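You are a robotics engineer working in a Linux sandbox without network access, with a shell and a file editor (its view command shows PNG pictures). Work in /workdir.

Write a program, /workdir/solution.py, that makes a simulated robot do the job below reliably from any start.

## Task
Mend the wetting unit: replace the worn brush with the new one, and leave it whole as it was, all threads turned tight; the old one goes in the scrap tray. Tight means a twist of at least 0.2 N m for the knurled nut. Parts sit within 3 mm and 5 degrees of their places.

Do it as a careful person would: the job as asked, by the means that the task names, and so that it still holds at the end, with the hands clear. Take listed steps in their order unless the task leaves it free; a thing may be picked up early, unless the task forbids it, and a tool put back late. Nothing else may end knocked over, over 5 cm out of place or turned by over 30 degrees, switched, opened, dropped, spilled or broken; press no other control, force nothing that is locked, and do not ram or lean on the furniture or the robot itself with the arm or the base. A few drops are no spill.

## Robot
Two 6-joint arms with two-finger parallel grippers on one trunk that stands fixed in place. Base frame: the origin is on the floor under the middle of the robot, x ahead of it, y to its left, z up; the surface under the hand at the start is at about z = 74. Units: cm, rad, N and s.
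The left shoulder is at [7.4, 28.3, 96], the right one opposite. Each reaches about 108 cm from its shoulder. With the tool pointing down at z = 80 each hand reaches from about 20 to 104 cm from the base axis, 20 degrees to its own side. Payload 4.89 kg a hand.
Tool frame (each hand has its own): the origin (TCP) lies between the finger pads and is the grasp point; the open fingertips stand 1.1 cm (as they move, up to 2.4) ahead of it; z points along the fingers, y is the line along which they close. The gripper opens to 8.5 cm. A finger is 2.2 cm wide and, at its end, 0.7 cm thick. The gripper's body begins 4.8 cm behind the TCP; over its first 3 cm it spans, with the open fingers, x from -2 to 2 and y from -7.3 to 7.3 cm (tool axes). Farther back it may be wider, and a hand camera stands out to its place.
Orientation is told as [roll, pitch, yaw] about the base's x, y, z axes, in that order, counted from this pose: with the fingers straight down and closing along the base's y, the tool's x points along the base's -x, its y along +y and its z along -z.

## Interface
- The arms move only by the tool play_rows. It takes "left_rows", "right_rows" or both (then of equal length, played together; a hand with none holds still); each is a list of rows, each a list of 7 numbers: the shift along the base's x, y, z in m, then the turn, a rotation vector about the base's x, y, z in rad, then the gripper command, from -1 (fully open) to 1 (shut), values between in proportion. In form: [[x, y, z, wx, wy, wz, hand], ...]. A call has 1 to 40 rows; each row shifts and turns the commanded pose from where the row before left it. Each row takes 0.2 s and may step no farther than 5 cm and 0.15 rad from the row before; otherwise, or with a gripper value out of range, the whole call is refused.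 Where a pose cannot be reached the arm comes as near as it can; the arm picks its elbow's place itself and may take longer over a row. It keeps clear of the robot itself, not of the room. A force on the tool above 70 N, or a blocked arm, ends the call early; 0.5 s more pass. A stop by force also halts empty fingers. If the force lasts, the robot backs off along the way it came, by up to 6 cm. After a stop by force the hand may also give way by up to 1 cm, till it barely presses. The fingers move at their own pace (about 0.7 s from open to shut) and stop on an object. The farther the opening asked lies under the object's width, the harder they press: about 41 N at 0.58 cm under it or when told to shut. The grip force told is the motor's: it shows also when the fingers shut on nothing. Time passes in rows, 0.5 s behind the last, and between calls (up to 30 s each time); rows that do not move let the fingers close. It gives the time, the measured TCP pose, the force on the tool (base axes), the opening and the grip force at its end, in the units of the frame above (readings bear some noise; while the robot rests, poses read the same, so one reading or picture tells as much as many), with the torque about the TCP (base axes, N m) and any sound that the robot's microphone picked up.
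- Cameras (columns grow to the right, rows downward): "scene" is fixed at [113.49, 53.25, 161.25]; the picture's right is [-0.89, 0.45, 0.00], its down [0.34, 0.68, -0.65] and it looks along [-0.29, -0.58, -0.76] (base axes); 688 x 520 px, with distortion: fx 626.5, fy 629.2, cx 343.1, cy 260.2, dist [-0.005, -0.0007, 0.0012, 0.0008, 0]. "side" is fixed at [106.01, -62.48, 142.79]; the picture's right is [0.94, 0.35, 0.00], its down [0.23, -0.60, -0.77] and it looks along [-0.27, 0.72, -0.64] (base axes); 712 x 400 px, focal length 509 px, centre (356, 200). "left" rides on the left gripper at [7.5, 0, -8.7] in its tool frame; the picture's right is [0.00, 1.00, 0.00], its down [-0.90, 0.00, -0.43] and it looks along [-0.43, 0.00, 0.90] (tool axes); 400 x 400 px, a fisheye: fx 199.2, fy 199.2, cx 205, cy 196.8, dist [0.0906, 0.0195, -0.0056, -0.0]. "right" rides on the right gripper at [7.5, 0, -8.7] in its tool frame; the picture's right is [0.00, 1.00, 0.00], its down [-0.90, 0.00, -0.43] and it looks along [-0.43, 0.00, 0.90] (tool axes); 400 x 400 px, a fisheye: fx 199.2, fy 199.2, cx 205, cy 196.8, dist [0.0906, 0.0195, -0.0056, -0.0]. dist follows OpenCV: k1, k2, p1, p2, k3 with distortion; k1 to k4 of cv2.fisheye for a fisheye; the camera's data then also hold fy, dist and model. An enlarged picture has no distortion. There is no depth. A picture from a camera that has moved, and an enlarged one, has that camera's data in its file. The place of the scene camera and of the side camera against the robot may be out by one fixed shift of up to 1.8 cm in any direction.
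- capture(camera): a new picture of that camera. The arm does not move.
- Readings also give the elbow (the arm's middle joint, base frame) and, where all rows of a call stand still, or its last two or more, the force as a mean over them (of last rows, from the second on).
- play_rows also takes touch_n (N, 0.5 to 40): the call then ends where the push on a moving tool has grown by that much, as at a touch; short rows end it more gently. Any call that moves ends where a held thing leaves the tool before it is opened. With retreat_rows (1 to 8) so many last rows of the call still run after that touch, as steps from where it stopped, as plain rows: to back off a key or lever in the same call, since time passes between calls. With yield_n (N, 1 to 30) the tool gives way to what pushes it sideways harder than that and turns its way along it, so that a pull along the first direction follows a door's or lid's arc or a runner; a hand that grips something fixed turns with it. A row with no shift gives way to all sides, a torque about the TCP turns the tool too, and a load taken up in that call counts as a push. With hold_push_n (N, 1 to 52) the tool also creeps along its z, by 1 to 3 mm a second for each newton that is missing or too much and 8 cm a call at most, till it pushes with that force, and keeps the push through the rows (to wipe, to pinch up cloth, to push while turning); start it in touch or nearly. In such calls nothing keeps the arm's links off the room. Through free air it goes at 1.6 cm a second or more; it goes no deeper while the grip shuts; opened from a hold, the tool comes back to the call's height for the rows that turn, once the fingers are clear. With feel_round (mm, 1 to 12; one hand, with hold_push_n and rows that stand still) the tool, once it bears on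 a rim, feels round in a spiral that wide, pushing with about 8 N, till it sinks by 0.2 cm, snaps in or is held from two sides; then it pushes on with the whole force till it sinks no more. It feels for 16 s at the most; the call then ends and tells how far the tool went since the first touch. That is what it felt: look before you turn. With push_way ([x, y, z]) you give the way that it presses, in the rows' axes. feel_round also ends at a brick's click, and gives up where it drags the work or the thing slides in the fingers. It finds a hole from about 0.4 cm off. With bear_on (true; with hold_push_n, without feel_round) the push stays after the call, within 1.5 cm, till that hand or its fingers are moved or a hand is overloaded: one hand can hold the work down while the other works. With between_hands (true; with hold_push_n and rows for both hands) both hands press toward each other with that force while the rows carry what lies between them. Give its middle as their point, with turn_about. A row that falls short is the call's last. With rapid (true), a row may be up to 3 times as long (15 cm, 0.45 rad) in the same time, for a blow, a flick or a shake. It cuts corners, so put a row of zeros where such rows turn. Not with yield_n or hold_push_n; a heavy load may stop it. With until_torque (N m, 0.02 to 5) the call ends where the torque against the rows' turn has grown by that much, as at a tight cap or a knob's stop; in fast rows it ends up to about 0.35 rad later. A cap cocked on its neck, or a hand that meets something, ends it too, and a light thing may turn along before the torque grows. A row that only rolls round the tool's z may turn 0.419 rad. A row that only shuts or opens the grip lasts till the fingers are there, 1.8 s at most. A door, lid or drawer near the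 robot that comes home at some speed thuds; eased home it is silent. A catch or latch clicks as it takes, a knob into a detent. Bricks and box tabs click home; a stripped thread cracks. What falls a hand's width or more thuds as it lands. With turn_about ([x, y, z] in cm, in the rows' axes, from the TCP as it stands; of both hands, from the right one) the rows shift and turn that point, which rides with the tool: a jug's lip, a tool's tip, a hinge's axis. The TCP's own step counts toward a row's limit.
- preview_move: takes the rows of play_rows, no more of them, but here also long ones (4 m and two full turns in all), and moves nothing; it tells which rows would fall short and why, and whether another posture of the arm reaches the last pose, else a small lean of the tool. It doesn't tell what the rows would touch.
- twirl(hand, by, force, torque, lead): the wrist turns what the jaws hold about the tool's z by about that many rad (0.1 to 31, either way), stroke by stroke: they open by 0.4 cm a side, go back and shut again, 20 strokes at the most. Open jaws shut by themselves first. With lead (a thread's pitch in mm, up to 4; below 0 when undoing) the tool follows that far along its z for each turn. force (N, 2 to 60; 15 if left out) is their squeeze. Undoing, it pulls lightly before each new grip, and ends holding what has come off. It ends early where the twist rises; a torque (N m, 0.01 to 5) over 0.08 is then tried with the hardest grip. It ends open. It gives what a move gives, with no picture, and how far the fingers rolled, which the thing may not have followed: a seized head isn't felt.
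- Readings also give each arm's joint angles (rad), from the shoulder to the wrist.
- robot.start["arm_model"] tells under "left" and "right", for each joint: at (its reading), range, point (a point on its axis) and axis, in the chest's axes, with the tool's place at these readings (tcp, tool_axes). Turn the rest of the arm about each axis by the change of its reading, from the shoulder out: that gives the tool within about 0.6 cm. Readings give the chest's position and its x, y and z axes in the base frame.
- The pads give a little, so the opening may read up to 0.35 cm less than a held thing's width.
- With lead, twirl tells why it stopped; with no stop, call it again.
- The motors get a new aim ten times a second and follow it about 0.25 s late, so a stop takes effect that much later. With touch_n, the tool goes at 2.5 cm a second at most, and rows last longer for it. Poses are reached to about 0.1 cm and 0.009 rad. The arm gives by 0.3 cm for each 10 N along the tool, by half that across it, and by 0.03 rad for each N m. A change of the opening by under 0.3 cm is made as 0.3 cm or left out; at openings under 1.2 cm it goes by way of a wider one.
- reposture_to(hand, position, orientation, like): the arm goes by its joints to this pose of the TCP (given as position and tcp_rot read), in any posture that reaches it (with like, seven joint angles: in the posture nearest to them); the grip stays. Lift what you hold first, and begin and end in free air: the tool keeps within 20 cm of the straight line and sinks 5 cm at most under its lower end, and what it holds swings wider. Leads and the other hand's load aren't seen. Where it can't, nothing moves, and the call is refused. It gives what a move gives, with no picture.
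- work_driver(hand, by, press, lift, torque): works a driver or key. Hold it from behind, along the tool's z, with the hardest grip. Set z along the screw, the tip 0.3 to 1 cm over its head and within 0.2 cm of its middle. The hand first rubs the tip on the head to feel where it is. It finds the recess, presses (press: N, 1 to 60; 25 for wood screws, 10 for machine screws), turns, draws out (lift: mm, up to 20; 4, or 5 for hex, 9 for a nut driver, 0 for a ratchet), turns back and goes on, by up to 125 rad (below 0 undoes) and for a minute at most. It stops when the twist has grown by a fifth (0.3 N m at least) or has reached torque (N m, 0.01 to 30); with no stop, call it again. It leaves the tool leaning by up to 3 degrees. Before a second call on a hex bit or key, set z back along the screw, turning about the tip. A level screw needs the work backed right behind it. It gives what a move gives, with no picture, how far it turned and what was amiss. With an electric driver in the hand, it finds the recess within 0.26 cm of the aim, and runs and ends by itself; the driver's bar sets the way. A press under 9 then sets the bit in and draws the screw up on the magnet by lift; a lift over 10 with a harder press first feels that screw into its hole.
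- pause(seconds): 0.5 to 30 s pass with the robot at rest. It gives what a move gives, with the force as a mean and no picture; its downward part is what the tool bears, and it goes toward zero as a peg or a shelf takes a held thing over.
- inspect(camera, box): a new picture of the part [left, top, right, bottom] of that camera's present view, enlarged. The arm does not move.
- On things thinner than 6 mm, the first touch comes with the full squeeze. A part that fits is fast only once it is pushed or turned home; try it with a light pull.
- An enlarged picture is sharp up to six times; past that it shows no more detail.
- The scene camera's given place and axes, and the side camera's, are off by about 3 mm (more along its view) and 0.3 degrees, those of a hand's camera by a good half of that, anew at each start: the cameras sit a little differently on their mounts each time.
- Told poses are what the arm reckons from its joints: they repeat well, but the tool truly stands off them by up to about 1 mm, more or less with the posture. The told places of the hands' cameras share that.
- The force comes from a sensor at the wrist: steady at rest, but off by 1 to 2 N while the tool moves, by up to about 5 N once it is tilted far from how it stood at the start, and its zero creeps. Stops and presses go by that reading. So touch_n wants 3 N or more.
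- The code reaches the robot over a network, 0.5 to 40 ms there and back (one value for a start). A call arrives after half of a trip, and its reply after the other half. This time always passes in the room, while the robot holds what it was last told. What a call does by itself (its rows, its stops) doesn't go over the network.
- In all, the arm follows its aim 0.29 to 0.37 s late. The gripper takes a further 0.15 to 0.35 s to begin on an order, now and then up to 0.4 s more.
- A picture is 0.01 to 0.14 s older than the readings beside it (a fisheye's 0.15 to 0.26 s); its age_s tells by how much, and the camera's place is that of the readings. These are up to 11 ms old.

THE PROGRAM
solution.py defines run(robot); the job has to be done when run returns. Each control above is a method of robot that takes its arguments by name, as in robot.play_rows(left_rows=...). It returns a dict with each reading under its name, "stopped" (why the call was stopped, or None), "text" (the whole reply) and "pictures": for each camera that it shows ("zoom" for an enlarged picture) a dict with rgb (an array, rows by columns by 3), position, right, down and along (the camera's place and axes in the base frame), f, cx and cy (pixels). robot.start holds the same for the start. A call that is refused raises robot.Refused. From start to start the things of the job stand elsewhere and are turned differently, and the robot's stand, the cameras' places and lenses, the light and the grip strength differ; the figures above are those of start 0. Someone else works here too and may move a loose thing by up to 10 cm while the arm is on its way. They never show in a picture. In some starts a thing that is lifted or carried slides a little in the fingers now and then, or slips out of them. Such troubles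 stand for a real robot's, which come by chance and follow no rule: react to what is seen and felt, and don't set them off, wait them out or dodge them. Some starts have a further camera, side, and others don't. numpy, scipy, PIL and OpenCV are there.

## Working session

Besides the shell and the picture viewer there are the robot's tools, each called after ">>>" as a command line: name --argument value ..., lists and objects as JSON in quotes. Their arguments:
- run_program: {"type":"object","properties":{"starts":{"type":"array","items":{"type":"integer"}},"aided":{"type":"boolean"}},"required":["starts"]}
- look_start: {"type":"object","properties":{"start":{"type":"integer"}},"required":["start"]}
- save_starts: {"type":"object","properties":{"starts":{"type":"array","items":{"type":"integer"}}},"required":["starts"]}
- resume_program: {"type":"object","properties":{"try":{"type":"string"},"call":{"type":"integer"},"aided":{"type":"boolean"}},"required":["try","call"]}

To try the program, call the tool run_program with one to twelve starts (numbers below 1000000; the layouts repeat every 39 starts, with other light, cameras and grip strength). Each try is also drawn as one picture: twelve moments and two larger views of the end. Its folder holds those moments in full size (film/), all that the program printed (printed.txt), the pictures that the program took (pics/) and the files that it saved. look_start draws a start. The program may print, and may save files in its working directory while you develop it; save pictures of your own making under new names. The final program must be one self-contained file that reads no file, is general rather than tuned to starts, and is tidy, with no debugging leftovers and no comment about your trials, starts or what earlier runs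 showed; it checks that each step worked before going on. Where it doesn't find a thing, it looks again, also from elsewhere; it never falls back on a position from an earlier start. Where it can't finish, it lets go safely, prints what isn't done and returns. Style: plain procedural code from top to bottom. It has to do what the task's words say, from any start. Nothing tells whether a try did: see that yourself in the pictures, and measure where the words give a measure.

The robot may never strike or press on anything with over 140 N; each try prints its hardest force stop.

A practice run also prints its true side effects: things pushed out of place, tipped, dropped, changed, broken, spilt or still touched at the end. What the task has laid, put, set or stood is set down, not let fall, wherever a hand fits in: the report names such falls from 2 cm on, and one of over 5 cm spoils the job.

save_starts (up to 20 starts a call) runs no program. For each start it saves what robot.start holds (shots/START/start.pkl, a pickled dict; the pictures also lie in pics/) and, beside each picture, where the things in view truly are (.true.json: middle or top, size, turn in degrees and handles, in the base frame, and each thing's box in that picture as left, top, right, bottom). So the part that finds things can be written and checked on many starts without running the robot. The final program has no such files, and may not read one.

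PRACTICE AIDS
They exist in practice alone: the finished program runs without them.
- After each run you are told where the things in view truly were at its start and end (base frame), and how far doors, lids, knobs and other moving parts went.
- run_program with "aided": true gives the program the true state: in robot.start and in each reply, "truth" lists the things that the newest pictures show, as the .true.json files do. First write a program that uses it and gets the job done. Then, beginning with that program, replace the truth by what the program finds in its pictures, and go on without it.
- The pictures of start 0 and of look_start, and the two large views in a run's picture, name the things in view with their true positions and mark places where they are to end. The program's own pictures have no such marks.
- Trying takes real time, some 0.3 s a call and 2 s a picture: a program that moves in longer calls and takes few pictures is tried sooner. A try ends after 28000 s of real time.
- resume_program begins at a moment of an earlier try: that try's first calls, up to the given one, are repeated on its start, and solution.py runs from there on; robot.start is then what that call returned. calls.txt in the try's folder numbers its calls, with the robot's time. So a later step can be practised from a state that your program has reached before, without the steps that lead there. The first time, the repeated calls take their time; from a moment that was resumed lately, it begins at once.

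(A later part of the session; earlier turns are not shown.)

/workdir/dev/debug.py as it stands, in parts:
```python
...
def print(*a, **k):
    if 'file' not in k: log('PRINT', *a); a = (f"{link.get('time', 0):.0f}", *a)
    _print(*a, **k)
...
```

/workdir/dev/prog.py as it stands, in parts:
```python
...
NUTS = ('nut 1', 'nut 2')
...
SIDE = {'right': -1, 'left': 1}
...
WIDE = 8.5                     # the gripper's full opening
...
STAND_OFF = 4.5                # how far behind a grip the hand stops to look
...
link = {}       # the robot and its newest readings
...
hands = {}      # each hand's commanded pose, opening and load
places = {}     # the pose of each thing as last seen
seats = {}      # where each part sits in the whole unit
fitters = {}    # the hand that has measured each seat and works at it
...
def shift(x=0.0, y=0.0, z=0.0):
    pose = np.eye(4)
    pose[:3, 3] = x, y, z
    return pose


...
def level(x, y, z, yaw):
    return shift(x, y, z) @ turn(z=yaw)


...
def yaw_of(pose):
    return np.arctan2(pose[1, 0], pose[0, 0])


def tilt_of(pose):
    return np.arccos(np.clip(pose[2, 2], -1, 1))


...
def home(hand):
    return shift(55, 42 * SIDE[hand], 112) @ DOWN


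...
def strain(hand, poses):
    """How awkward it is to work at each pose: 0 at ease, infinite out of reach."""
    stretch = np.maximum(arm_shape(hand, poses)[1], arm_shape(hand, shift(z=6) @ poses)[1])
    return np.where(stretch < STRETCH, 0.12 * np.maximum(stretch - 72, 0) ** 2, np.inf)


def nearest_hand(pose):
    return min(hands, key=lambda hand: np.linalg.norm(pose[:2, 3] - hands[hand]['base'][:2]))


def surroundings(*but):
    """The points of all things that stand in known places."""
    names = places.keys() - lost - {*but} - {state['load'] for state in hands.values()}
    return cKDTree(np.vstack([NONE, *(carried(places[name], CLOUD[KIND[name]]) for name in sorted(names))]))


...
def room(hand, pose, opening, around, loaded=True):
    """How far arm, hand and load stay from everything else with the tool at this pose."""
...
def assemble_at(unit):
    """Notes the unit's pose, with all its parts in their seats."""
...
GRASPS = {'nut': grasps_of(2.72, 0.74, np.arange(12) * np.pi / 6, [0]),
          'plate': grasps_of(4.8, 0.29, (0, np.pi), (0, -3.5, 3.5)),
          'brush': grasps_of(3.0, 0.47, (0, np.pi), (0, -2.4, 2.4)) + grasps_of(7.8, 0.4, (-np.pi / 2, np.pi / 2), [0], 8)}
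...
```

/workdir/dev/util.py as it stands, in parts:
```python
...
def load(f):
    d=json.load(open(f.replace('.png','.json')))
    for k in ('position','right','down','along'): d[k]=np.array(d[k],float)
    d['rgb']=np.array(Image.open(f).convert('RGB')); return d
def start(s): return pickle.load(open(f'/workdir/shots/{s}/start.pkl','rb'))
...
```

```bash
cd /workdir && cat dev/p5_job.py dev/debug.py dev/x2.py
```

```text
# ---------------------------------------------------------------------------- carrying

def grasps_of(width, depth, yaws, offsets, extra=0.0):
    """Ways to grip a part across this width, as (cost, the tool's pose on the part, width)."""
    return [(extra + abs(offset) + 6 * less,
             turn(z=yaw) @ shift(x=offset) @ turn(y=pitch) @ shift(z=tip_ahead(width) - depth + less) @ DOWN, width)
            for yaw in yaws for offset in offsets for pitch in np.radians(np.arange(-180, 180, 15))
            for less in (0, 0.3, 0.6, 0.9) if less < depth + 0.45]


GRASPS = {'nut': grasps_of(2.72, 0.74, np.arange(12) * np.pi / 6, [0]),
          'plate': grasps_of(4.8, 0.29, (0, np.pi), (0, -3.5, 3.5)),
          'brush': grasps_of(3.0, 0.47, (0, np.pi), (0, -2.4, 2.4)) + grasps_of(7.8, 0.4, (-np.pi / 2, np.pi / 2), [0], 8)}
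# The ways a part can lie on the table, from the one that is wanted to the one farthest from it.
RESTS = {'nut': [shift(z=1.15), shift(z=1.36) @ turn(y=np.pi / 2), shift(z=0.55) @ turn(y=np.pi)],
         'plate': [shift(z=0.5)],
         'brush': [shift(z=0.9), shift(z=1.5) @ turn(x=np.pi / 2), shift(z=1.5) @ turn(x=-np.pi / 2)]}
# Where to try next when a part doesn't go into its seat.
HOPS = [shift(radius * np.cos(a), radius * np.sin(a)) for radius, count in ((0, 1), (0.1, 7), (0.2, 13))
        for a in np.arange(count) * 6 * np.pi / count]


def way_in(hand, pose, width, around):
    """Whether the hand can come in along its axis to grip or let go at this pose."""
    return all(room(hand, pose @ shift(z=-back), width + 1.0, around, False) > 0.12 + 0.1 * back
               for back in np.linspace(0, STAND_OFF, 4))


def best_carry(name, goals, near, fitter=None):
    """The easiest (hand, grasp, width, goal) that takes a part to one of the goals, or None.

    A part that goes into a seat is fitted by the given hand, held upright.
    """
    around = surroundings(name)
    holder = loaded_hand()
    if holder:
        options = [(0.0, holder, np.linalg.inv(hands[holder]['hold']), hands[holder]['width'])]
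    else:
        costs, grasps, widths = map(np.array, zip(*GRASPS[KIND[name]]))
        starts = places[name] @ grasps
        costs = costs + 14 * np.arccos(np.clip(-starts[:, 2, 2], -1, 1)) + RANDOM.uniform(0, link['doubt'], len(costs))
        options = [option for hand in hands for option in
                   zip(costs + strain(hand, starts) + apart(hands[hand]['aim'], places[name]) / 25,
                       itertools.repeat(hand), grasps, widths)]
    distances = np.linalg.norm(goals[:, :2, 3] - near[:2, 3], axis=1)
    best, least = None, np.inf
    for cost, hand, grasp, width in sorted(options, key=lambda option: option[0]):
        if cost >= least or not len(goals):
            break
        start, ends = places[name] @ grasp, goals @ grasp
        if fitter not in (None, hand) or not (holder or way_in(hand, start, width, around)):
            continue
        leans = np.arccos(np.clip(-ends[:, 2, 2], -1, 1))
        turns = np.arccos(np.clip(ends[:, :3, 0] @ start[:3, 0], -1, 1))
        totals = cost + distances - distances.min() + strain(hand, ends) + 5 * leans + 2 * turns
        totals[leans > (0.2 if fitter else 1.1)] = np.inf
        for i in np.argsort(totals)[:40]:
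            if totals[i] < least and way_in(hand, ends[i], width, around):
                best, least = (hand, grasp, width, goals[i]), totals[i]
    return best


def free_spots(name, rest, hand, clearance):
    """Poses on the table round the unit that keep a part clear of all else, within this hand's easy reach."""
    points = surroundings(name).data
    x, y, z = places['unit'][:3, 3]
    spots = np.array([shift(x + dx, y + dy, z) for dx in np.arange(-20, 20.1, 2.5) for dy in np.arange(-35, 35.1, 2.5)])
    spots = spots[strain(hand, spots @ shift(z=3) @ DOWN) < 6]
    spots = np.concatenate([spots @ turn(z=yaw) @ rest for yaw in np.arange(12) * np.pi / 6])
    spots = spots[np.abs(spots[:, 0, 2]) < 0.6]
    outline = spots[:, :2, :3] @ filled(SOLID[KIND[name]][:1], 2.5).T + spots[:, :2, 3:]
    distances = cKDTree(points[:, :2]).query(outline.transpose(0, 2, 1), distance_upper_bound=clearance)[0]
    return spots[np.isinf(distances.min(1))]


def carry_to_table(name, hand, near, clearance):
    """The easiest carry to a free spot where this hand can take the part up again, upright if that can be."""
    near = shift(*RANDOM.normal(0, link['doubt'], 2)) @ near
    for rest in RESTS[KIND[name]]:
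        carry = best_carry(name, free_spots(name, rest, hand, clearance), near)
        if carry:
            return carry
    return None


def rise_to_clear(hand, pose):
    """How far above this pose the load is clear of everything."""
    around = surroundings()
    return next((rise for rise in np.arange(1.25, 7.0, 0.25)
                 if room(hand, shift(z=rise) @ pose, hands[hand]['width'], around) > 0.9), 4.0)


def check_grip(hand, name, width):
    if abs(link[hand + '_grip_width'] - width) > 0.3:
        lost.add(name)
        raise Trouble(f'the fingers did not get the {name}')


def stand_before(hand, name, grasp, opening):
    """Brings the open hand to just before a part and sees whether that is still there."""
    travel(hand, places[name] @ grasp @ shift(z=-STAND_OFF), opening)
    if locate(hand, name) > 1.0:
        raise Trouble(f'the {name} has been moved')


def move_in(hand, name, pose):
    """Brings the open fingers from just before a part to either side of it."""
    slide(hand, pose @ shift(z=0.5 - STAND_OFF))
    if feel(hand, trimmed(hand), pose[:3, 2] * (STAND_OFF - 0.5), 0.45, 6):
        lost.add(name)
        raise Trouble(f'the fingers met something on their way to the {name}')


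def pick(hand, name, grasp, width):
    stand_before(hand, name, grasp, width + 1.0)
    move_in(hand, name, places[name] @ grasp)
    grip(hand, 0.0)
    check_grip(hand, name, width)
    hold = np.linalg.inv(grasp)
    hold[0, 3], _, hold[2, 3] = (np.linalg.inv(tool(hand)) @ places[name])[:3, 3]
    hands[hand].update(load=name, hold=hold, width=link[hand + '_grip_width'])
    start = hands[hand]['aim']
    if feel(hand, start, UP * rise_to_clear(hand, start), 0.3, 12):
        slide(hand, start, 0.3)
        let_go(hand)
        lost.add(name)
        raise Trouble(f'the {name} is caught')


def let_go(hand):
    """Opens the fingers a little and draws them back."""
    hands[hand]['load'] = None
    grip(hand, link[hand + '_grip_width'] + 1.0)
    slide(hand, hands[hand]['aim'] @ shift(z=-STAND_OFF), 1.5)


def put(hand, name, goal, hops):
    """Sets the load down by touch. Where it stops too high, it tries again a little to the side."""
    state = hands[hand]
    end = goal @ np.linalg.inv(state['hold'])
    rise = rise_to_clear(hand, end)
    travel(hand, shift(z=rise) @ end)
    if apart(goal, places['tray']) < 5 and locate(hand, 'tray', 0.3) > 0.6:
        raise Trouble('the tray has been moved')
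    for hop in hops:
        look_in_hand(hand)
        slide(hand, shift(z=rise - 0.4) @ hop @ goal @ np.linalg.inv(state['hold']))
        start = trimmed(hand)
        if feel(hand, start, -UP * (rise + 0.4), 0.1, 3.5) and places[name][2, 3] < goal[2, 3] + 0.25:
            let_go(hand)
            places[name] = goal
            locate(hand, name)
            return
        slide(hand, shift(z=0.4) @ start, 0.5)
    raise Trouble(f'the {name} does not go down into its place')


def carry_out(name, carry, hops):
    if carry is None:
        lost.update({name} - {state['load'] for state in hands.values()})
        raise Trouble(f'no hand can carry the {name} from where it lies')
    hand, grasp, width, goal = carry
    if not hands[hand]['load']:
        pick(hand, name, grasp, width)
    put(hand, name, goal, hops)


def bring(name, goals, fitted):
    """Takes a part to one of the goals; by way of the table if it needs another hand, another grip or righting."""
    hand = fitters[name] if fitted else nearest_hand(goals[0])
    for _ in range(4):
        carry = best_carry(name, np.array(goals), goals[0], hand if fitted else None)
        if carry:
            return carry_out(name, carry, HOPS if fitted else HOPS[:2])
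        carry_out(name, carry_to_table(name, hand, (places[name] + goals[0]) / 2, 4.5), HOPS[:2])
    raise Trouble(f'the {name} cannot be brought to its place')


# ---------------------------------------------------------------------------- the nuts
# A stroke is half a turn that begins and ends with the fingers on either side of the bristles' line.

NUT_GRASP = shift(z=1.65) @ DOWN


def go_back(hand, angle, start):
    """Lets go of a nut, rolls back above the bristles and comes down round it again."""
    aim = hands[hand]['aim']
    over = shift(z=1.8) @ aim
    play(hand, [aim, over, over, *rolled(over, angle), shift(z=1.0) @ start, start], 3.5)


def unscrew(name):
    """Undoes a nut till it follows a light pull, and lifts it off its stud."""
    hand, grasp = fitters[name], turn(z=np.pi) @ NUT_GRASP
    places[name] = level(*places[name][:3, 3], yaw_of(places['unit']))
    stand_before(hand, name, grasp, 3.6)
    if threads[name]:
        seats[name] = places[name]
    move_in(hand, name, places[name] @ grasp)
    threads[name] = False
    start = hands[hand]['aim']
    for _ in range(30):
        weight = link[hand + '_ft_force'][2]
        rise = min(PITCH / 2, seats[name][2, 3] + THREAD - places[name][2, 3])
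        stroke = rolled(start, np.pi)
        pulled = shift(z=rise + 0.22) @ stroke[-1]
        play(hand, [start, *stroke, pulled], 0.0)
        check_grip(hand, name, 2.7)
        start, places[name] = shift(z=rise) @ start, shift(z=rise) @ places[name]
        if link[hand + '_ft_force'][2] > weight - 3 and not feel(hand, pulled, UP * 0.4, 0.07, 5):
            del threads[name]
            hands[hand].update(load=name, hold=np.linalg.inv(NUT_GRASP), width=link[hand + '_grip_width'])
            return slide(hand, shift(z=1.5) @ pulled, 0.4)
        go_back(hand, -np.pi, start)
    raise Trouble(f'the {name} does not come off its thread')


def tighten(hand, zero):
    """Turns the gripped nut on in small steps. Gives the twist that two readings have borne out."""
    twists = [0.0, 0.0]
    while sorted(twists)[-2] < TWIST and len(twists) < (18 if max(twists) > 0.1 else 6):
        play(hand, [hands[hand]['aim'] @ turn(z=0.05)] * 2)
        twists.append(link[hand + '_moment'][2] - zero)
    return sorted(twists)[-2]


def screw_on(name):
    """Runs a nut down its stud, turns it tight by the measured twist and checks that it sits on the plate."""
    hand, left = fitters[name], THREAD
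    places[name] = shift(z=left) @ seats[name]
    travel(hand, places[name] @ NUT_GRASP @ shift(z=-STAND_OFF), 3.6)
    move_in(hand, name, places[name] @ NUT_GRASP)
    threads[name] = False
    start = hands[hand]['aim']
    for _ in range(30):
        zero = link[hand + '_moment'][2]
        pressed = shift(z=-0.14) @ start
        stiff = play(hand, [start, pressed, *rolled(pressed, -np.pi, 0.085 if left < 0.1 else 0.4)], 0.0,
                     until_torque=0.15)
        check_grip(hand, name, 2.7)
        twist = tighten(hand, zero) if stiff or link[hand + '_moment'][2] - zero > 0.15 else 0.0
        if twist >= TWIST_ENOUGH:
            break
        sink = min(PITCH / 2, left)
        start, left = shift(z=-sink) @ start, left - sink
        go_back(hand, wrapped(yaw_of(start) - yaw_of(hands[hand]['aim']) - 2) + 2, start)
    grip(hand, 3.2)
    slide(hand, shift(z=STAND_OFF) @ hands[hand]['aim'], 1.5)
    places[name] = seats[name]
    locate(hand, name, rise=0.25)
    if twist < TWIST_ENOUGH or not seated(name):
        raise Trouble(f'the {name} is not tight on the plate')
    threads[name] = True
    print(f'The {name} is tight at {twist:.2f} N m.')


# ---------------------------------------------------------------------------- the job

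def seated(name, lift=0.0):
    """Whether a part is in its seat, or that much above it."""
    off = np.linalg.inv(seats[name]) @ places[name]
    straight = KIND[name] == 'nut' or abs(wrapped(yaw_of(off), np.pi)) < 0.06
    return name not in lost and apart(off, shift(z=lift)) < 0.25 and tilt_of(off) < 0.06 and straight


def on_unit(name):
    points = carried(np.linalg.inv(places['unit']) @ places[name], CLOUD[KIND[name]])
    return (np.abs(points[:, :2]) < (8.5, 5.1)).all(1).any()


def in_tray(pose, margin):
    """Whether a brush at this pose lies inside the tray's walls by this margin."""
    points = carried(np.linalg.inv(places['tray']) @ pose, CLOUD['brush'])
    return (np.abs(points[:, :2]) < (6.2 - margin, 4.7 - margin)).all() and points[:, 2].min() < -0.6


def scrapped():
    return not lost & {'tray', 'worn brush'} and in_tray(places['worn brush'], -0.3)


def in_the_way(name):
    """Whether a part lies on or in the unit anywhere but in its place."""
    return on_unit(name) and name not in threads and not seated(name, THREAD if name in NUTS else 0.0)


def put_aside(name, must=True):
    """Takes a loose part off the unit and sets it on the table. Tells whether it is off."""
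    if on_unit(name):
        keep_track()
        carry = carry_to_table(name, fitters[name], places[name], 3.0)
        if carry or must:
            carry_out(name, carry, HOPS[:2])
    return not on_unit(name)


def set_load_down():
    hand = loaded_hand()
    if hand:
        name = hands[hand]['load']
        carry_out(name, carry_to_table(name, hand, places[name], 3.0), HOPS[:2])


def open_unit():
    for name in NUTS:
        if name in threads:
            unscrew(name)
        put_aside(name, must=False)
    put_aside('plate')
    for name in NUTS:
        put_aside(name)


def scrap_worn_brush():
    keep_track()
    height = TRAY_FLOOR + FOOT['brush'] - FOOT['tray']
    goals = [places['tray'] @ level(x, y, height, yaw) for x in (0, -1.5, 1.5, -3, 3) for y in (0, -1, 1, -2, 2)
             for yaw in np.arange(24) * np.pi / 12]
    bring('worn brush', [goal for goal in goals if in_tray(goal, 0.6)], False)


def mend():
    """Does whatever is still to be done, in order."""
    if 'tray' not in places.keys() | lost:
        survey()
    for name in sorted(lost):
        find(name)
    set_load_down()
    if not (scrapped() and seated('new brush')) or any(in_the_way(name) and not put_aside(name, must=False) for name in NUTS):
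        open_unit()
    if not scrapped():
        scrap_worn_brush()
    if not seated('new brush'):
        keep_track()
        bring('new brush', [seats['new brush'] @ turn(z=yaw) for yaw in (0, np.pi)], True)
    if not (scrapped() and seated('new brush')):
        raise Trouble('a brush is not in its place')
    if not seated('plate'):
        bring('plate', [seats['plate']], True)
    if not seated('plate'):
        raise Trouble('the plate is not in its place')
    for name in NUTS:
        if threads.get(name) is False:
            unscrew(name)
        if name not in threads:
            if not seated(name, THREAD):
                bring(name, [seats[name] @ level(0, 0, THREAD, yaw) for yaw in np.arange(12) * np.pi / 6], True)
            screw_on(name)
    for names in (('tray', 'worn brush'), ('plate', *NUTS)):
        hand = nearest_hand(places[names[0]])
        stand_over(hand, places[names[0]][:3, 3], 16)
        for name in names:
            locate(hand, name)
    if undone():
        raise Trouble('the last look shows something out of place')


def undone():
    """The steps that are not known to be done."""
    if not {'tray', 'new brush'} <= places.keys():
        return ['finding the unit, the tray and the new brush']
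    checks = {'the worn brush in the tray': scrapped(), 'the new brush in its seat': seated('new brush'),
              'the plate in its place': seated('plate'),
              **{f'{name} tight': threads.get(name) and seated(name) for name in NUTS}}
    return [step for step, done in checks.items() if not done]


def free_hand(hand):
    """After trouble: lowers whatever the fingers pinch till it touches, lets go and draws back."""
    state = hands[hand]
    if state['load'] or state['aim'][2, 3] > table_z() + 14:
        return
    if state['opening'] == 0 and link[hand + '_grip_width'] > 0.4:
        feel(hand, state['aim'], UP * (table_z() + 2.3 - state['aim'][2, 3]), 0.15, 3.5)
        grip(hand, link[hand + '_grip_width'] + 1.0)
    slide(hand, state['aim'] @ shift(z=-np.clip(table_z() + 11.5 - state['aim'][2, 3], 0, 8)), 1.0)


def run(robot):
    for state in (link, cameras, hands, places, seats, fitters, threads, lost):
        state.clear()
    link.update(robot.start, robot=robot, doubt=0.0)
    for hand in SIDE:
        base = link['chest position'] + np.array(link['arm_model'][hand]['point'][0]) @ link['chest axes']
        hands[hand] = {'base': base, 'aim': tool(hand), 'opening': WIDE, 'load': None}
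        slide(hand, shift(z=(home(hand) - tool(hand))[2, 3]) @ tool(hand), 4.0)
        slide(hand, home(hand), 4.0)
    for camera in sorted(robot.start['pictures'], key=lambda camera: camera in hands):
        set_up_camera(camera)

    troubles = []
    while len(troubles) < 25 and all(troubles.count(trouble) < 5 for trouble in troubles):
        try:
            for hand in hands:
                free_hand(hand)
            mend()
            break
        except (Trouble, robot.Refused) as trouble:
            print('Trouble:', trouble)
            link['doubt'] = 4.0 * troubles.count(str(trouble))
            troubles.append(str(trouble))

    for hand in hands:
        try:
            hands[hand]['load'] = None
            free_hand(hand)
            travel(hand, home(hand))
        except (Trouble, robot.Refused) as trouble:
            print('Trouble:', trouble)
    print('Not done: ' + ', '.join(undone()) if undone() else 'The wetting unit is mended.')


# ================= DEBUG
import time as _time, traceback as _tb
_log = open('log.txt', 'w'); _n = [0]; _depth = [0]; _T = {}
def log(*a):
    print(f"{link.get('time', 0):6.1f}", '  ' * _depth[0], *a, file=_log, flush=True)
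def fmt(x):
    if isinstance(x, np.ndarray) and x.shape == (4, 4):
        return f'<{x[0,3]:.2f} {x[1,3]:.2f} {x[2,3]:.2f} y{np.degrees(yaw_of(x)):.1f} t{np.degrees(tilt_of(x)):.1f}>'
    if isinstance(x, np.ndarray): return str(x.round(2)) if x.size < 7 else f'[{len(x)}]'
    if isinstance(x, (list,)): return f'[{len(x)}]'
    if isinstance(x, tuple): return '(' + ' '.join(map(fmt, x)) + ')'
    if isinstance(x, dict): return '{pic}' if 'rgb' in x else str({k: fmt(v) for k, v in x.items()})
    if isinstance(x, (float, np.floating)): return f'{x:.2f}'
    return str(x)
_TN = {'nut 1': 'knurled nut', 'nut 2': 'knurled nut', 'plate': 'clamp plate', 'tray': 'scrap tray', 'both nuts': 'clamp plate'}
def true_of(name, pose):
    c = [t for t in link.get('truth', []) if t['name'] == _TN.get(name, name) and 'centre' in t]
    if not c: return ''
    t = min(c, key=lambda t: np.linalg.norm(np.array(t['centre']) - pose[:3, 3]))
    return f"TRUE {t['centre']} y{t['yaw']} t{t.get('tilt')}"
def trace(fname):
    f = globals()[fname]
    def g(*a, **k):
        if fname in ('pick', 'screw_on', 'find', 'put_aside', 'unscrew', 'bring', 'put'): save_state()
        log(fname, f'@{_calls[0]}', *map(fmt, a)); _depth[0] += 1; t = _time.process_time()
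        try:
            r = f(*a, **k)
        finally:
            _depth[0] -= 1
        t = _time.process_time() - t
        if r is not None or t > 3: log(' ->', fmt(r), f'cpu {t:.1f}' if t > 1 else '')
        return r
    globals()[fname] = g
for _f in ('survey look_for_unit find_leaflet find spot_from_afar spot_from_near best_carry pick put bring unscrew screw_on put_aside open_unit mend').split(): trace(_f)
_refine = refine
def refine(name, pictures, pose, spread, *a, **k):
    r, s = _refine(name, pictures, pose, spread, *a, **k)
    _n[0] += 1
    who = _tb.extract_stack()[-2].name
    if who == 'look_in_hand' and spread[2] > 0:
        _T['alt'] = _T.get('alt', '') + f' {s:.2f}' + fmt((r - pose)[:3, 3]) + f't{np.degrees(tilt_of(r)):.1f}'
        if spread[4] > .1: log('   alt', _T.pop('alt'))
        return r, s
    if who == '<genexpr>':
        _T['g'] = not _T.get('g')
        if not _T['g'] and s < _T['s'] + .02: return r, s
        _T['s'] = s
    log(f'fit#{_n[0]}', _tb.extract_stack()[-2].name, name, f'{s:.2f}', fmt(r), 'd', fmt((r - pose)[:3, 3]), true_of(name, r))
    ims = [overlay(name, p, r, f'{_n[0]} {s:.2f}') for p in pictures]
    cv2.imwrite(f'fit{_n[0]:03d}.jpg', np.hstack([cv2.resize(i, (int(i.shape[1] * 500 / i.shape[0]), 500), interpolation=cv2.INTER_AREA) for i in ims])[..., ::-1])
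    return r, s
_play = play
def play(hand, poses, opening=None, **limit):
    try:
        return _play(hand, poses, opening, **limit)
    except Trouble as e:
        log('TROUBLE in play', e); raise
    finally:
        F, M = link[hand + '_ft_force'], link[hand + '_moment']
        if link['stopped'] or np.linalg.norm(F) > 12 or abs(M[2]) > .1 or 'short' in link['text']:
            log('play', [s.name for s in _tb.extract_stack()[-4:-1] if s.name not in ('slide', 'g')][-1], hand, fmt(tool(hand) @ DOWN), 'F', F, 'M', M, 'w', link[hand + '_grip_width'], (link['stopped'] or '').split('):')[-1][:25], 'SHORT' if 'short' in link['text'] else '')
_print = print
def print(*a, **k):
    if 'file' not in k: log('PRINT', *a); a = (f"{link.get('time', 0):.0f}", *a)
    _print(*a, **k)
_set_up = set_up_camera
def set_up_camera(c):
    _set_up(c); log(c, 'white', cameras[c]['white'], 'at', fmt(cameras[c]['position']))

import pickle as _pk, base64 as _b64
_calls = [0]
class _Counted:
    def __init__(self, robot): self._r = robot; self.start = robot.start; self.Refused = robot.Refused
    def __getattr__(self, k):
        f = getattr(self._r, k)
        def g(**kw):
            _calls[0] += 1
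            return f(**kw)
        return g
def save_state():
    cams = {c: {**v, 'rgb': v['rgb'].shape} for c, v in cameras.items()}
    _pk.dump((cams, hands, places, seats, fitters, threads, lost, {k: v for k, v in link.items() if k.startswith(('left', 'right'))}), open(f'state{_calls[0]:04d}.pkl', 'wb'))
def load_state(robot, blob, n):
    for d, v in zip((cameras, hands, places, seats, fitters, threads, lost, link), _pk.loads(_b64.b64decode(blob))): d.update(v)
    for v in cameras.values(): v['rgb'] = np.zeros(v['rgb'], np.uint8)
    link.update(robot.start, robot=_Counted(robot), doubt=0.0); _calls[0] = n
_run = run
def run(robot): _run(_Counted(robot))

def mend():
    survey()
    for n in sorted(lost): find(n)
    log('RESULT', {k: fmt(v) for k, v in places.items() if k in ('leaflet','unit')})
    U = places['unit']; h = nearest_hand(places['new brush'])
    spot = places['new brush'][:3,3].copy(); lost.add('new brush'); spot_from_near('new brush', h, spot)
    carry_out('new brush', carry_to_table('new brush', fitters['plate'], U, 4.5), HOPS[:2])
def undone(): return []
```

View /workdir/start0/pics/000_scene.png

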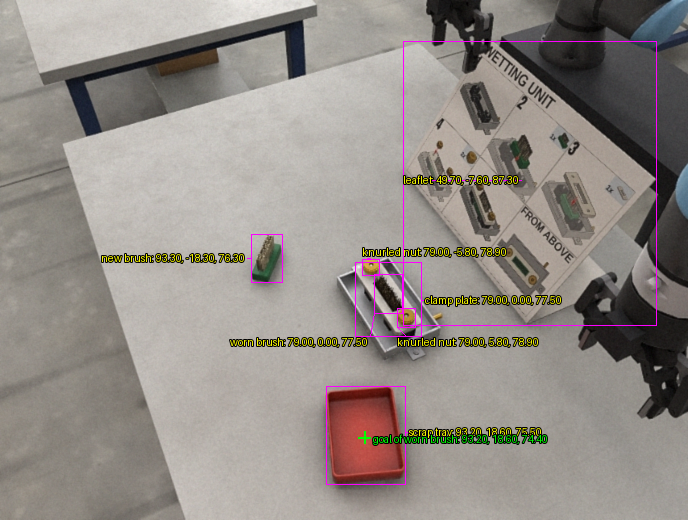

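```bash
cd /workdir && cat dev/util.py dev/overlay.py; ls; ls runs | tail -20; ls shots; ls runs/015_start18 runs/015_start18/pics | head -80; cat runs/015_start14/log.txt | cut -c1-200 | head -40
```

```text
import json, glob, pickle, numpy as np, cv2
from PIL import Image
def load(f):
    d=json.load(open(f.replace('.png','.json')))
    for k in ('position','right','down','along'): d[k]=np.array(d[k],float)
    d['rgb']=np.array(Image.open(f).convert('RGB')); return d
def start(s): return pickle.load(open(f'/workdir/shots/{s}/start.pkl','rb'))
def truth(s):
    th={}
    for f in glob.glob(f'/workdir/shots/{s}/pics/*.true.json'):
        for t in json.load(open(f))['things']:
            th[t['name']]=(np.array(t.get('centre') or t.get('top')),t['yaw'])
    return th
def proj(pic,P):
    d=P-pic['position']; z=d@pic['along']
    return np.stack([pic['cx']+pic['f']*(d@pic['right'])/z, pic['cy']+pic.get('fy',pic['f'])*(d@pic['down'])/z],-1)
def rect(pic,o,u,v,su,sv,res):
    a,b=np.meshgrid(np.arange(-su,su,res),np.arange(-sv,sv,res))
    uv=proj(pic,np.array(o)+a[...,None]*np.array(u)+b[...,None]*np.array(v)).astype(np.float32)
    return cv2.remap(pic['rgb'],uv[...,0],uv[...,1],cv2.INTER_LINEAR)
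def overlay(name, picture, pose, text=''):
    k = 2
    im = cv2.resize(np.ascontiguousarray(picture['rgb']), None, fx=k, fy=k, interpolation=cv2.INTER_CUBIC)
    if pose is not None:
        eye = carried(np.linalg.inv(pose), picture['position'])
        for channel, weight, marks in LOOKS[name]:
            p, t, f, o = np.moveaxis(marks, 1, 0)
            shows = (((eye - p) * f).sum(1) >= 0) & (((eye - p) * o).sum(1) <= 0)
            for u, v in project(picture, carried(pose, p[shows])):
                if abs(u) < 5000 and abs(v) < 5000:
                    cv2.circle(im, (int((u * k - .5) * 16), int((v * k - .5) * 16)), 36, (255, 0, 255) if channel in ('light', 'crease') else (0, 255, 255), -1, cv2.LINE_AA, 4)
    cv2.putText(im, text, (5, 50), 0, 0.9, (255, 255, 0), 2)
    return im
build.sh
dev
ed.py
lay.py
mont.py
pics
runs
shots
solution.py
start0
011_start47
011_start51
011_start6
011_start9
012_start0
013_start0
013_start1
013_start2
013_start3
013_start4
013_start5
014_start0
015_start12
015_start14
015_start15
015_start17
015_start18
015_start3
015_start4
015_start5
0
1
10
11
12
13
14
15
16
17
18
19
2
3
4
5
6
7
8
9
runs/015_start18:
calls.txt
film
film.png
fit001.jpg
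fit002.jpg
fit003.jpg
fit004.jpg
fit005.jpg
fit006.jpg
fit008.jpg
fit010.jpg
fit012.jpg
fit014.jpg
fit015.jpg
fit019.jpg
log.txt
pics
printed.txt
solution.py
state0035.pkl
state0041.pkl

runs/015_start18/pics:
000_left.json
000_left.png
000_right.json
000_right.png
000_scene.json
000_scene.png
000_side.json
000_side.png
006_scene.json
006_scene.png
007_side.json
007_side.png
008_right.json
008_right.png
009_zoom.json
009_zoom.png
010_zoom.json
010_zoom.png
011_left.json
011_left.png
012_zoom.json
012_zoom.png
013_zoom.json
013_zoom.png
014_scene.json
014_scene.png
015_side.json
015_side.png
016_right.json
016_right.png
017_left.json
017_left.png
020_zoom.json
020_zoom.png
021_zoom.json
021_zoom.png
023_zoom.json
023_zoom.png
024_zoom.json
024_zoom.png
027_zoom.json
027_zoom.png
028_zoom.json
028_zoom.png
030_scene.json
030_scene.png
031_zoom.json
031_zoom.png
032_zoom.json
032_zoom.png
034_zoom.json
034_zoom.png
037_zoom.json
037_zoom.png
040_zoom.json
040_zoom.png
   7.1  scene white [148.5 150.  138. ] at [ 98.54 -49.35 162.04]
   7.1  side white [154. 153. 138.] at [172.14  64.79 161.86]
   7.1  fit#1 set_up_camera fingertips 0.97 <54.89 -42.05 112.19 y180.0 t180.0> d [-0.08 -0.1   0.23] 
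   7.1  right white [155. 156. 146.] at [ 7.39 -0.   -8.51]
   7.1  fit#2 set_up_camera fingertips 0.98 <55.00 41.98 112.10 y-180.0 t180.0> d [ 0.02 -0.    0.1 ] 
   7.1  left white [144.  152.  147.5] at [ 7.45 -0.04 -8.6 ]
   7.1  survey @12
   7.1    look_for_unit @12
   7.1      find_leaflet @16 {pic}
   7.1       -> (0.75 <49.26 -4.31 74.00 y71.5 t0.0>) 
   7.1      find_leaflet @16 {pic}
   7.1       -> (0.79 <47.66 -5.82 74.00 y70.7 t0.0>) 
   7.1      find_leaflet @16 {pic}
   7.1       -> (0.37 <96.14 11.99 74.00 y50.5 t0.0>) cpu 1.1
   7.1      find_leaflet @16 {pic}
   7.1       -> (0.49 <23.13 22.61 74.00 y119.8 t0.0>) cpu 1.2
   7.1     -> {'scene': '<79.51 0.52 74.00 y89.9 t0.0>', 'right': '<78.66 -0.11 74.00 y90.1 t0.0>', 'left': '<78.93 0.33 74.00 y89.8 t0.0>'} cpu 3.8
  15.5    fit#3 measure_unit both nuts 0.74 <79.02 -0.03 79.09 y90.1 t0.0> d [ 0.09 -0.36 -0.06] TRUE [79.0, 0.0, 77.5] y90.0 t0
  20.0    fit#4 measure_unit both nuts 0.69 <78.99 -0.03 79.12 y90.0 t0.0> d [-0.03  0.    0.03] TRUE [79.0, 0.0, 77.5] y90.0 t0
  26.1    fit#5 measure_unit both nuts 0.71 <79.01 -0.03 79.12 y90.0 t0.0> d [-0.01 -0.01  0.03] TRUE [79.0, 0.0, 77.5] y90.0 t0
  30.4    spot_from_afar @27 new brush scene {pic}
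  30.4      fit#6 <genexpr> new brush 0.62 <96.19 1.83 74.87 y68.1 t0.0> d [ 0.11 -0.04  0.  ] TRUE [96.0, 1.9, 76.3] y-111.0 t0
  30.4     -> True 
  30.4    spot_from_afar @28 tray scene {pic}
  30.4      fit#8 <genexpr> tray 0.65 <93.60 17.20 75.47 y-72.9 t0.0> d [-0.02 -0.01  0.  ] 
  30.4     -> True 
  30.4   -> None cpu 6.2
  30.4  RESULT {'leaflet': '<47.66 -5.82 74.00 y70.7 t0.0>', 'unit': '<79.00 -0.03 73.97 y90.0 t0.0>'}
  30.4  spot_from_near @29 new brush left [96.19  1.83 74.87]
  43.9    fit#10 <genexpr> new brush 0.62 <96.05 1.82 74.87 y-111.5 t0.0> d [ 0.01 -0.    0.  ] TRUE [96.0, 1.9, 76.3] y-111.0 t0
  43.9    fit#12 <genexpr> new brush 0.61 <96.02 1.82 74.94 y68.5 t0.1> d [ 0.   -0.01  0.06] TRUE [96.0, 1.9, 76.3] y-111.0 t0
  43.9   -> True cpu 3.7
  43.9  best_carry @35 new brush [1064] <79.00 -0.03 73.97 y90.0 t0.0>
  43.9  best_carry @35 new brush [570] <79.00 -0.03 73.97 y90.0 t0.0>
  43.9  best_carry @35 new brush [570] <79.00 -0.03 73.97 y90.0 t0.0>
  43.9  PRINT Trouble: no hand can carry the new brush from where it lies
  43.9  survey @35
  43.9    look_for_unit @35
  43.9      find_leaflet @39 {pic}
  43.9       -> (0.75 <48.74 -4.92 74.00 y71.8 t0.0>) 
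```

```bash
cd /workdir && cat > dev/off.py <<'EOF'
import sys; sys.path.insert(0,'/workdir/dev')
import numpy as np, json, glob, cv2
from util import *
import prog as P
from prog import *
def things(s):
    th={}
    for f in glob.glob(f'/workdir/shots/{s}/pics/*.true.json'):
        for t in json.load(open(f))['things']: th[t['name']]=t
    return th
def setup(s):
    for st in (link, cameras, hands, places, seats, fitters, threads, lost): st.clear()
    S=start(s); link.update(S, doubt=0.0)
    for hand in SIDE:
        base = link['chest position'] + np.array(link['arm_model'][hand]['point'][0]) @ link['chest axes']
        hands[hand] = {'base': base, 'aim': home(hand), 'opening': WIDE, 'load': None}
    th=things(s)
    c=th['clamp plate']; assemble_at(level(*c['centre'][:2],74,np.radians(c['yaw'])))
    c=th['new brush']; places['new brush']=level(*c['centre'][:2],74.9,np.radians(c['yaw']))
    c=th['scrap tray']; places['tray']=level(*c['centre'][:2],75.5,np.radians(c['yaw']))
    if 'leaflet' in th and th['leaflet']['centre'][2]>80:
        c=th['leaflet']; places['leaflet']=level(*c['centre'][:2],74,np.radians(c['yaw']))
    hand=nearest_hand(places['unit'])
    fitters.update({name: nearest_hand(seat) if name in NUTS else hand for name, seat in seats.items()})
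def fmt(x):
    return f'<{x[0,3]:.2f} {x[1,3]:.2f} {x[2,3]:.2f} y{np.degrees(yaw_of(x)):.1f} t{np.degrees(tilt_of(x)):.1f}>'
EOF
cat > /tmp/t1.py <<'EOF'
import sys; sys.path.insert(0,'/workdir/dev')
from off import *
for s in range(20):
    setup(s)
    print(s,'unit',places['unit'][:2,3],'brush',fmt(places['new brush']),'tray',fmt(places['tray']), [round(float(np.linalg.norm(places[n][:2,3]-hands[nearest_hand(places[n])]['base'][:2])),1) for n in ('unit','new brush','tray')])
setup(14)
name='new brush'
costs, grasps, widths = map(np.array, zip(*GRASPS['brush']))
starts=places[name]@grasps
around=surroundings(name)
for hand in hands:
    st=strain(hand,starts)
    ok=np.isfinite(st)
    print(hand, ok.sum())
    for i in np.where(ok)[0]:
        print(i,widths[i],fmt(starts[i]),round(st[i],1),[round(room(hand, starts[i] @ shift(z=-back), widths[i] + 1.0, around, False),2) for back in np.linspace(0, STAND_OFF, 4)])
EOF
python3 /tmp/t1.py
```

```text
0 unit [79.  0.] brush <93.30 -18.30 74.90 y49.0 t0.0> tray <93.20 18.60 75.50 y69.0 t0.0> [84.2, 90.5, 90.3]Traceback (most recent call last):
  File "/tmp/t1.py", line 4, in <module>
    setup(s)
    ~~~~~^^^
  File "/workdir/dev/off.py", line 20, in setup
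    c=th['scrap tray']; places['tray']=level(*c['centre'][:2],75.5,np.radians(c['yaw']))
                                              ~^^^^^^^^^^
KeyError: 'centre'
```

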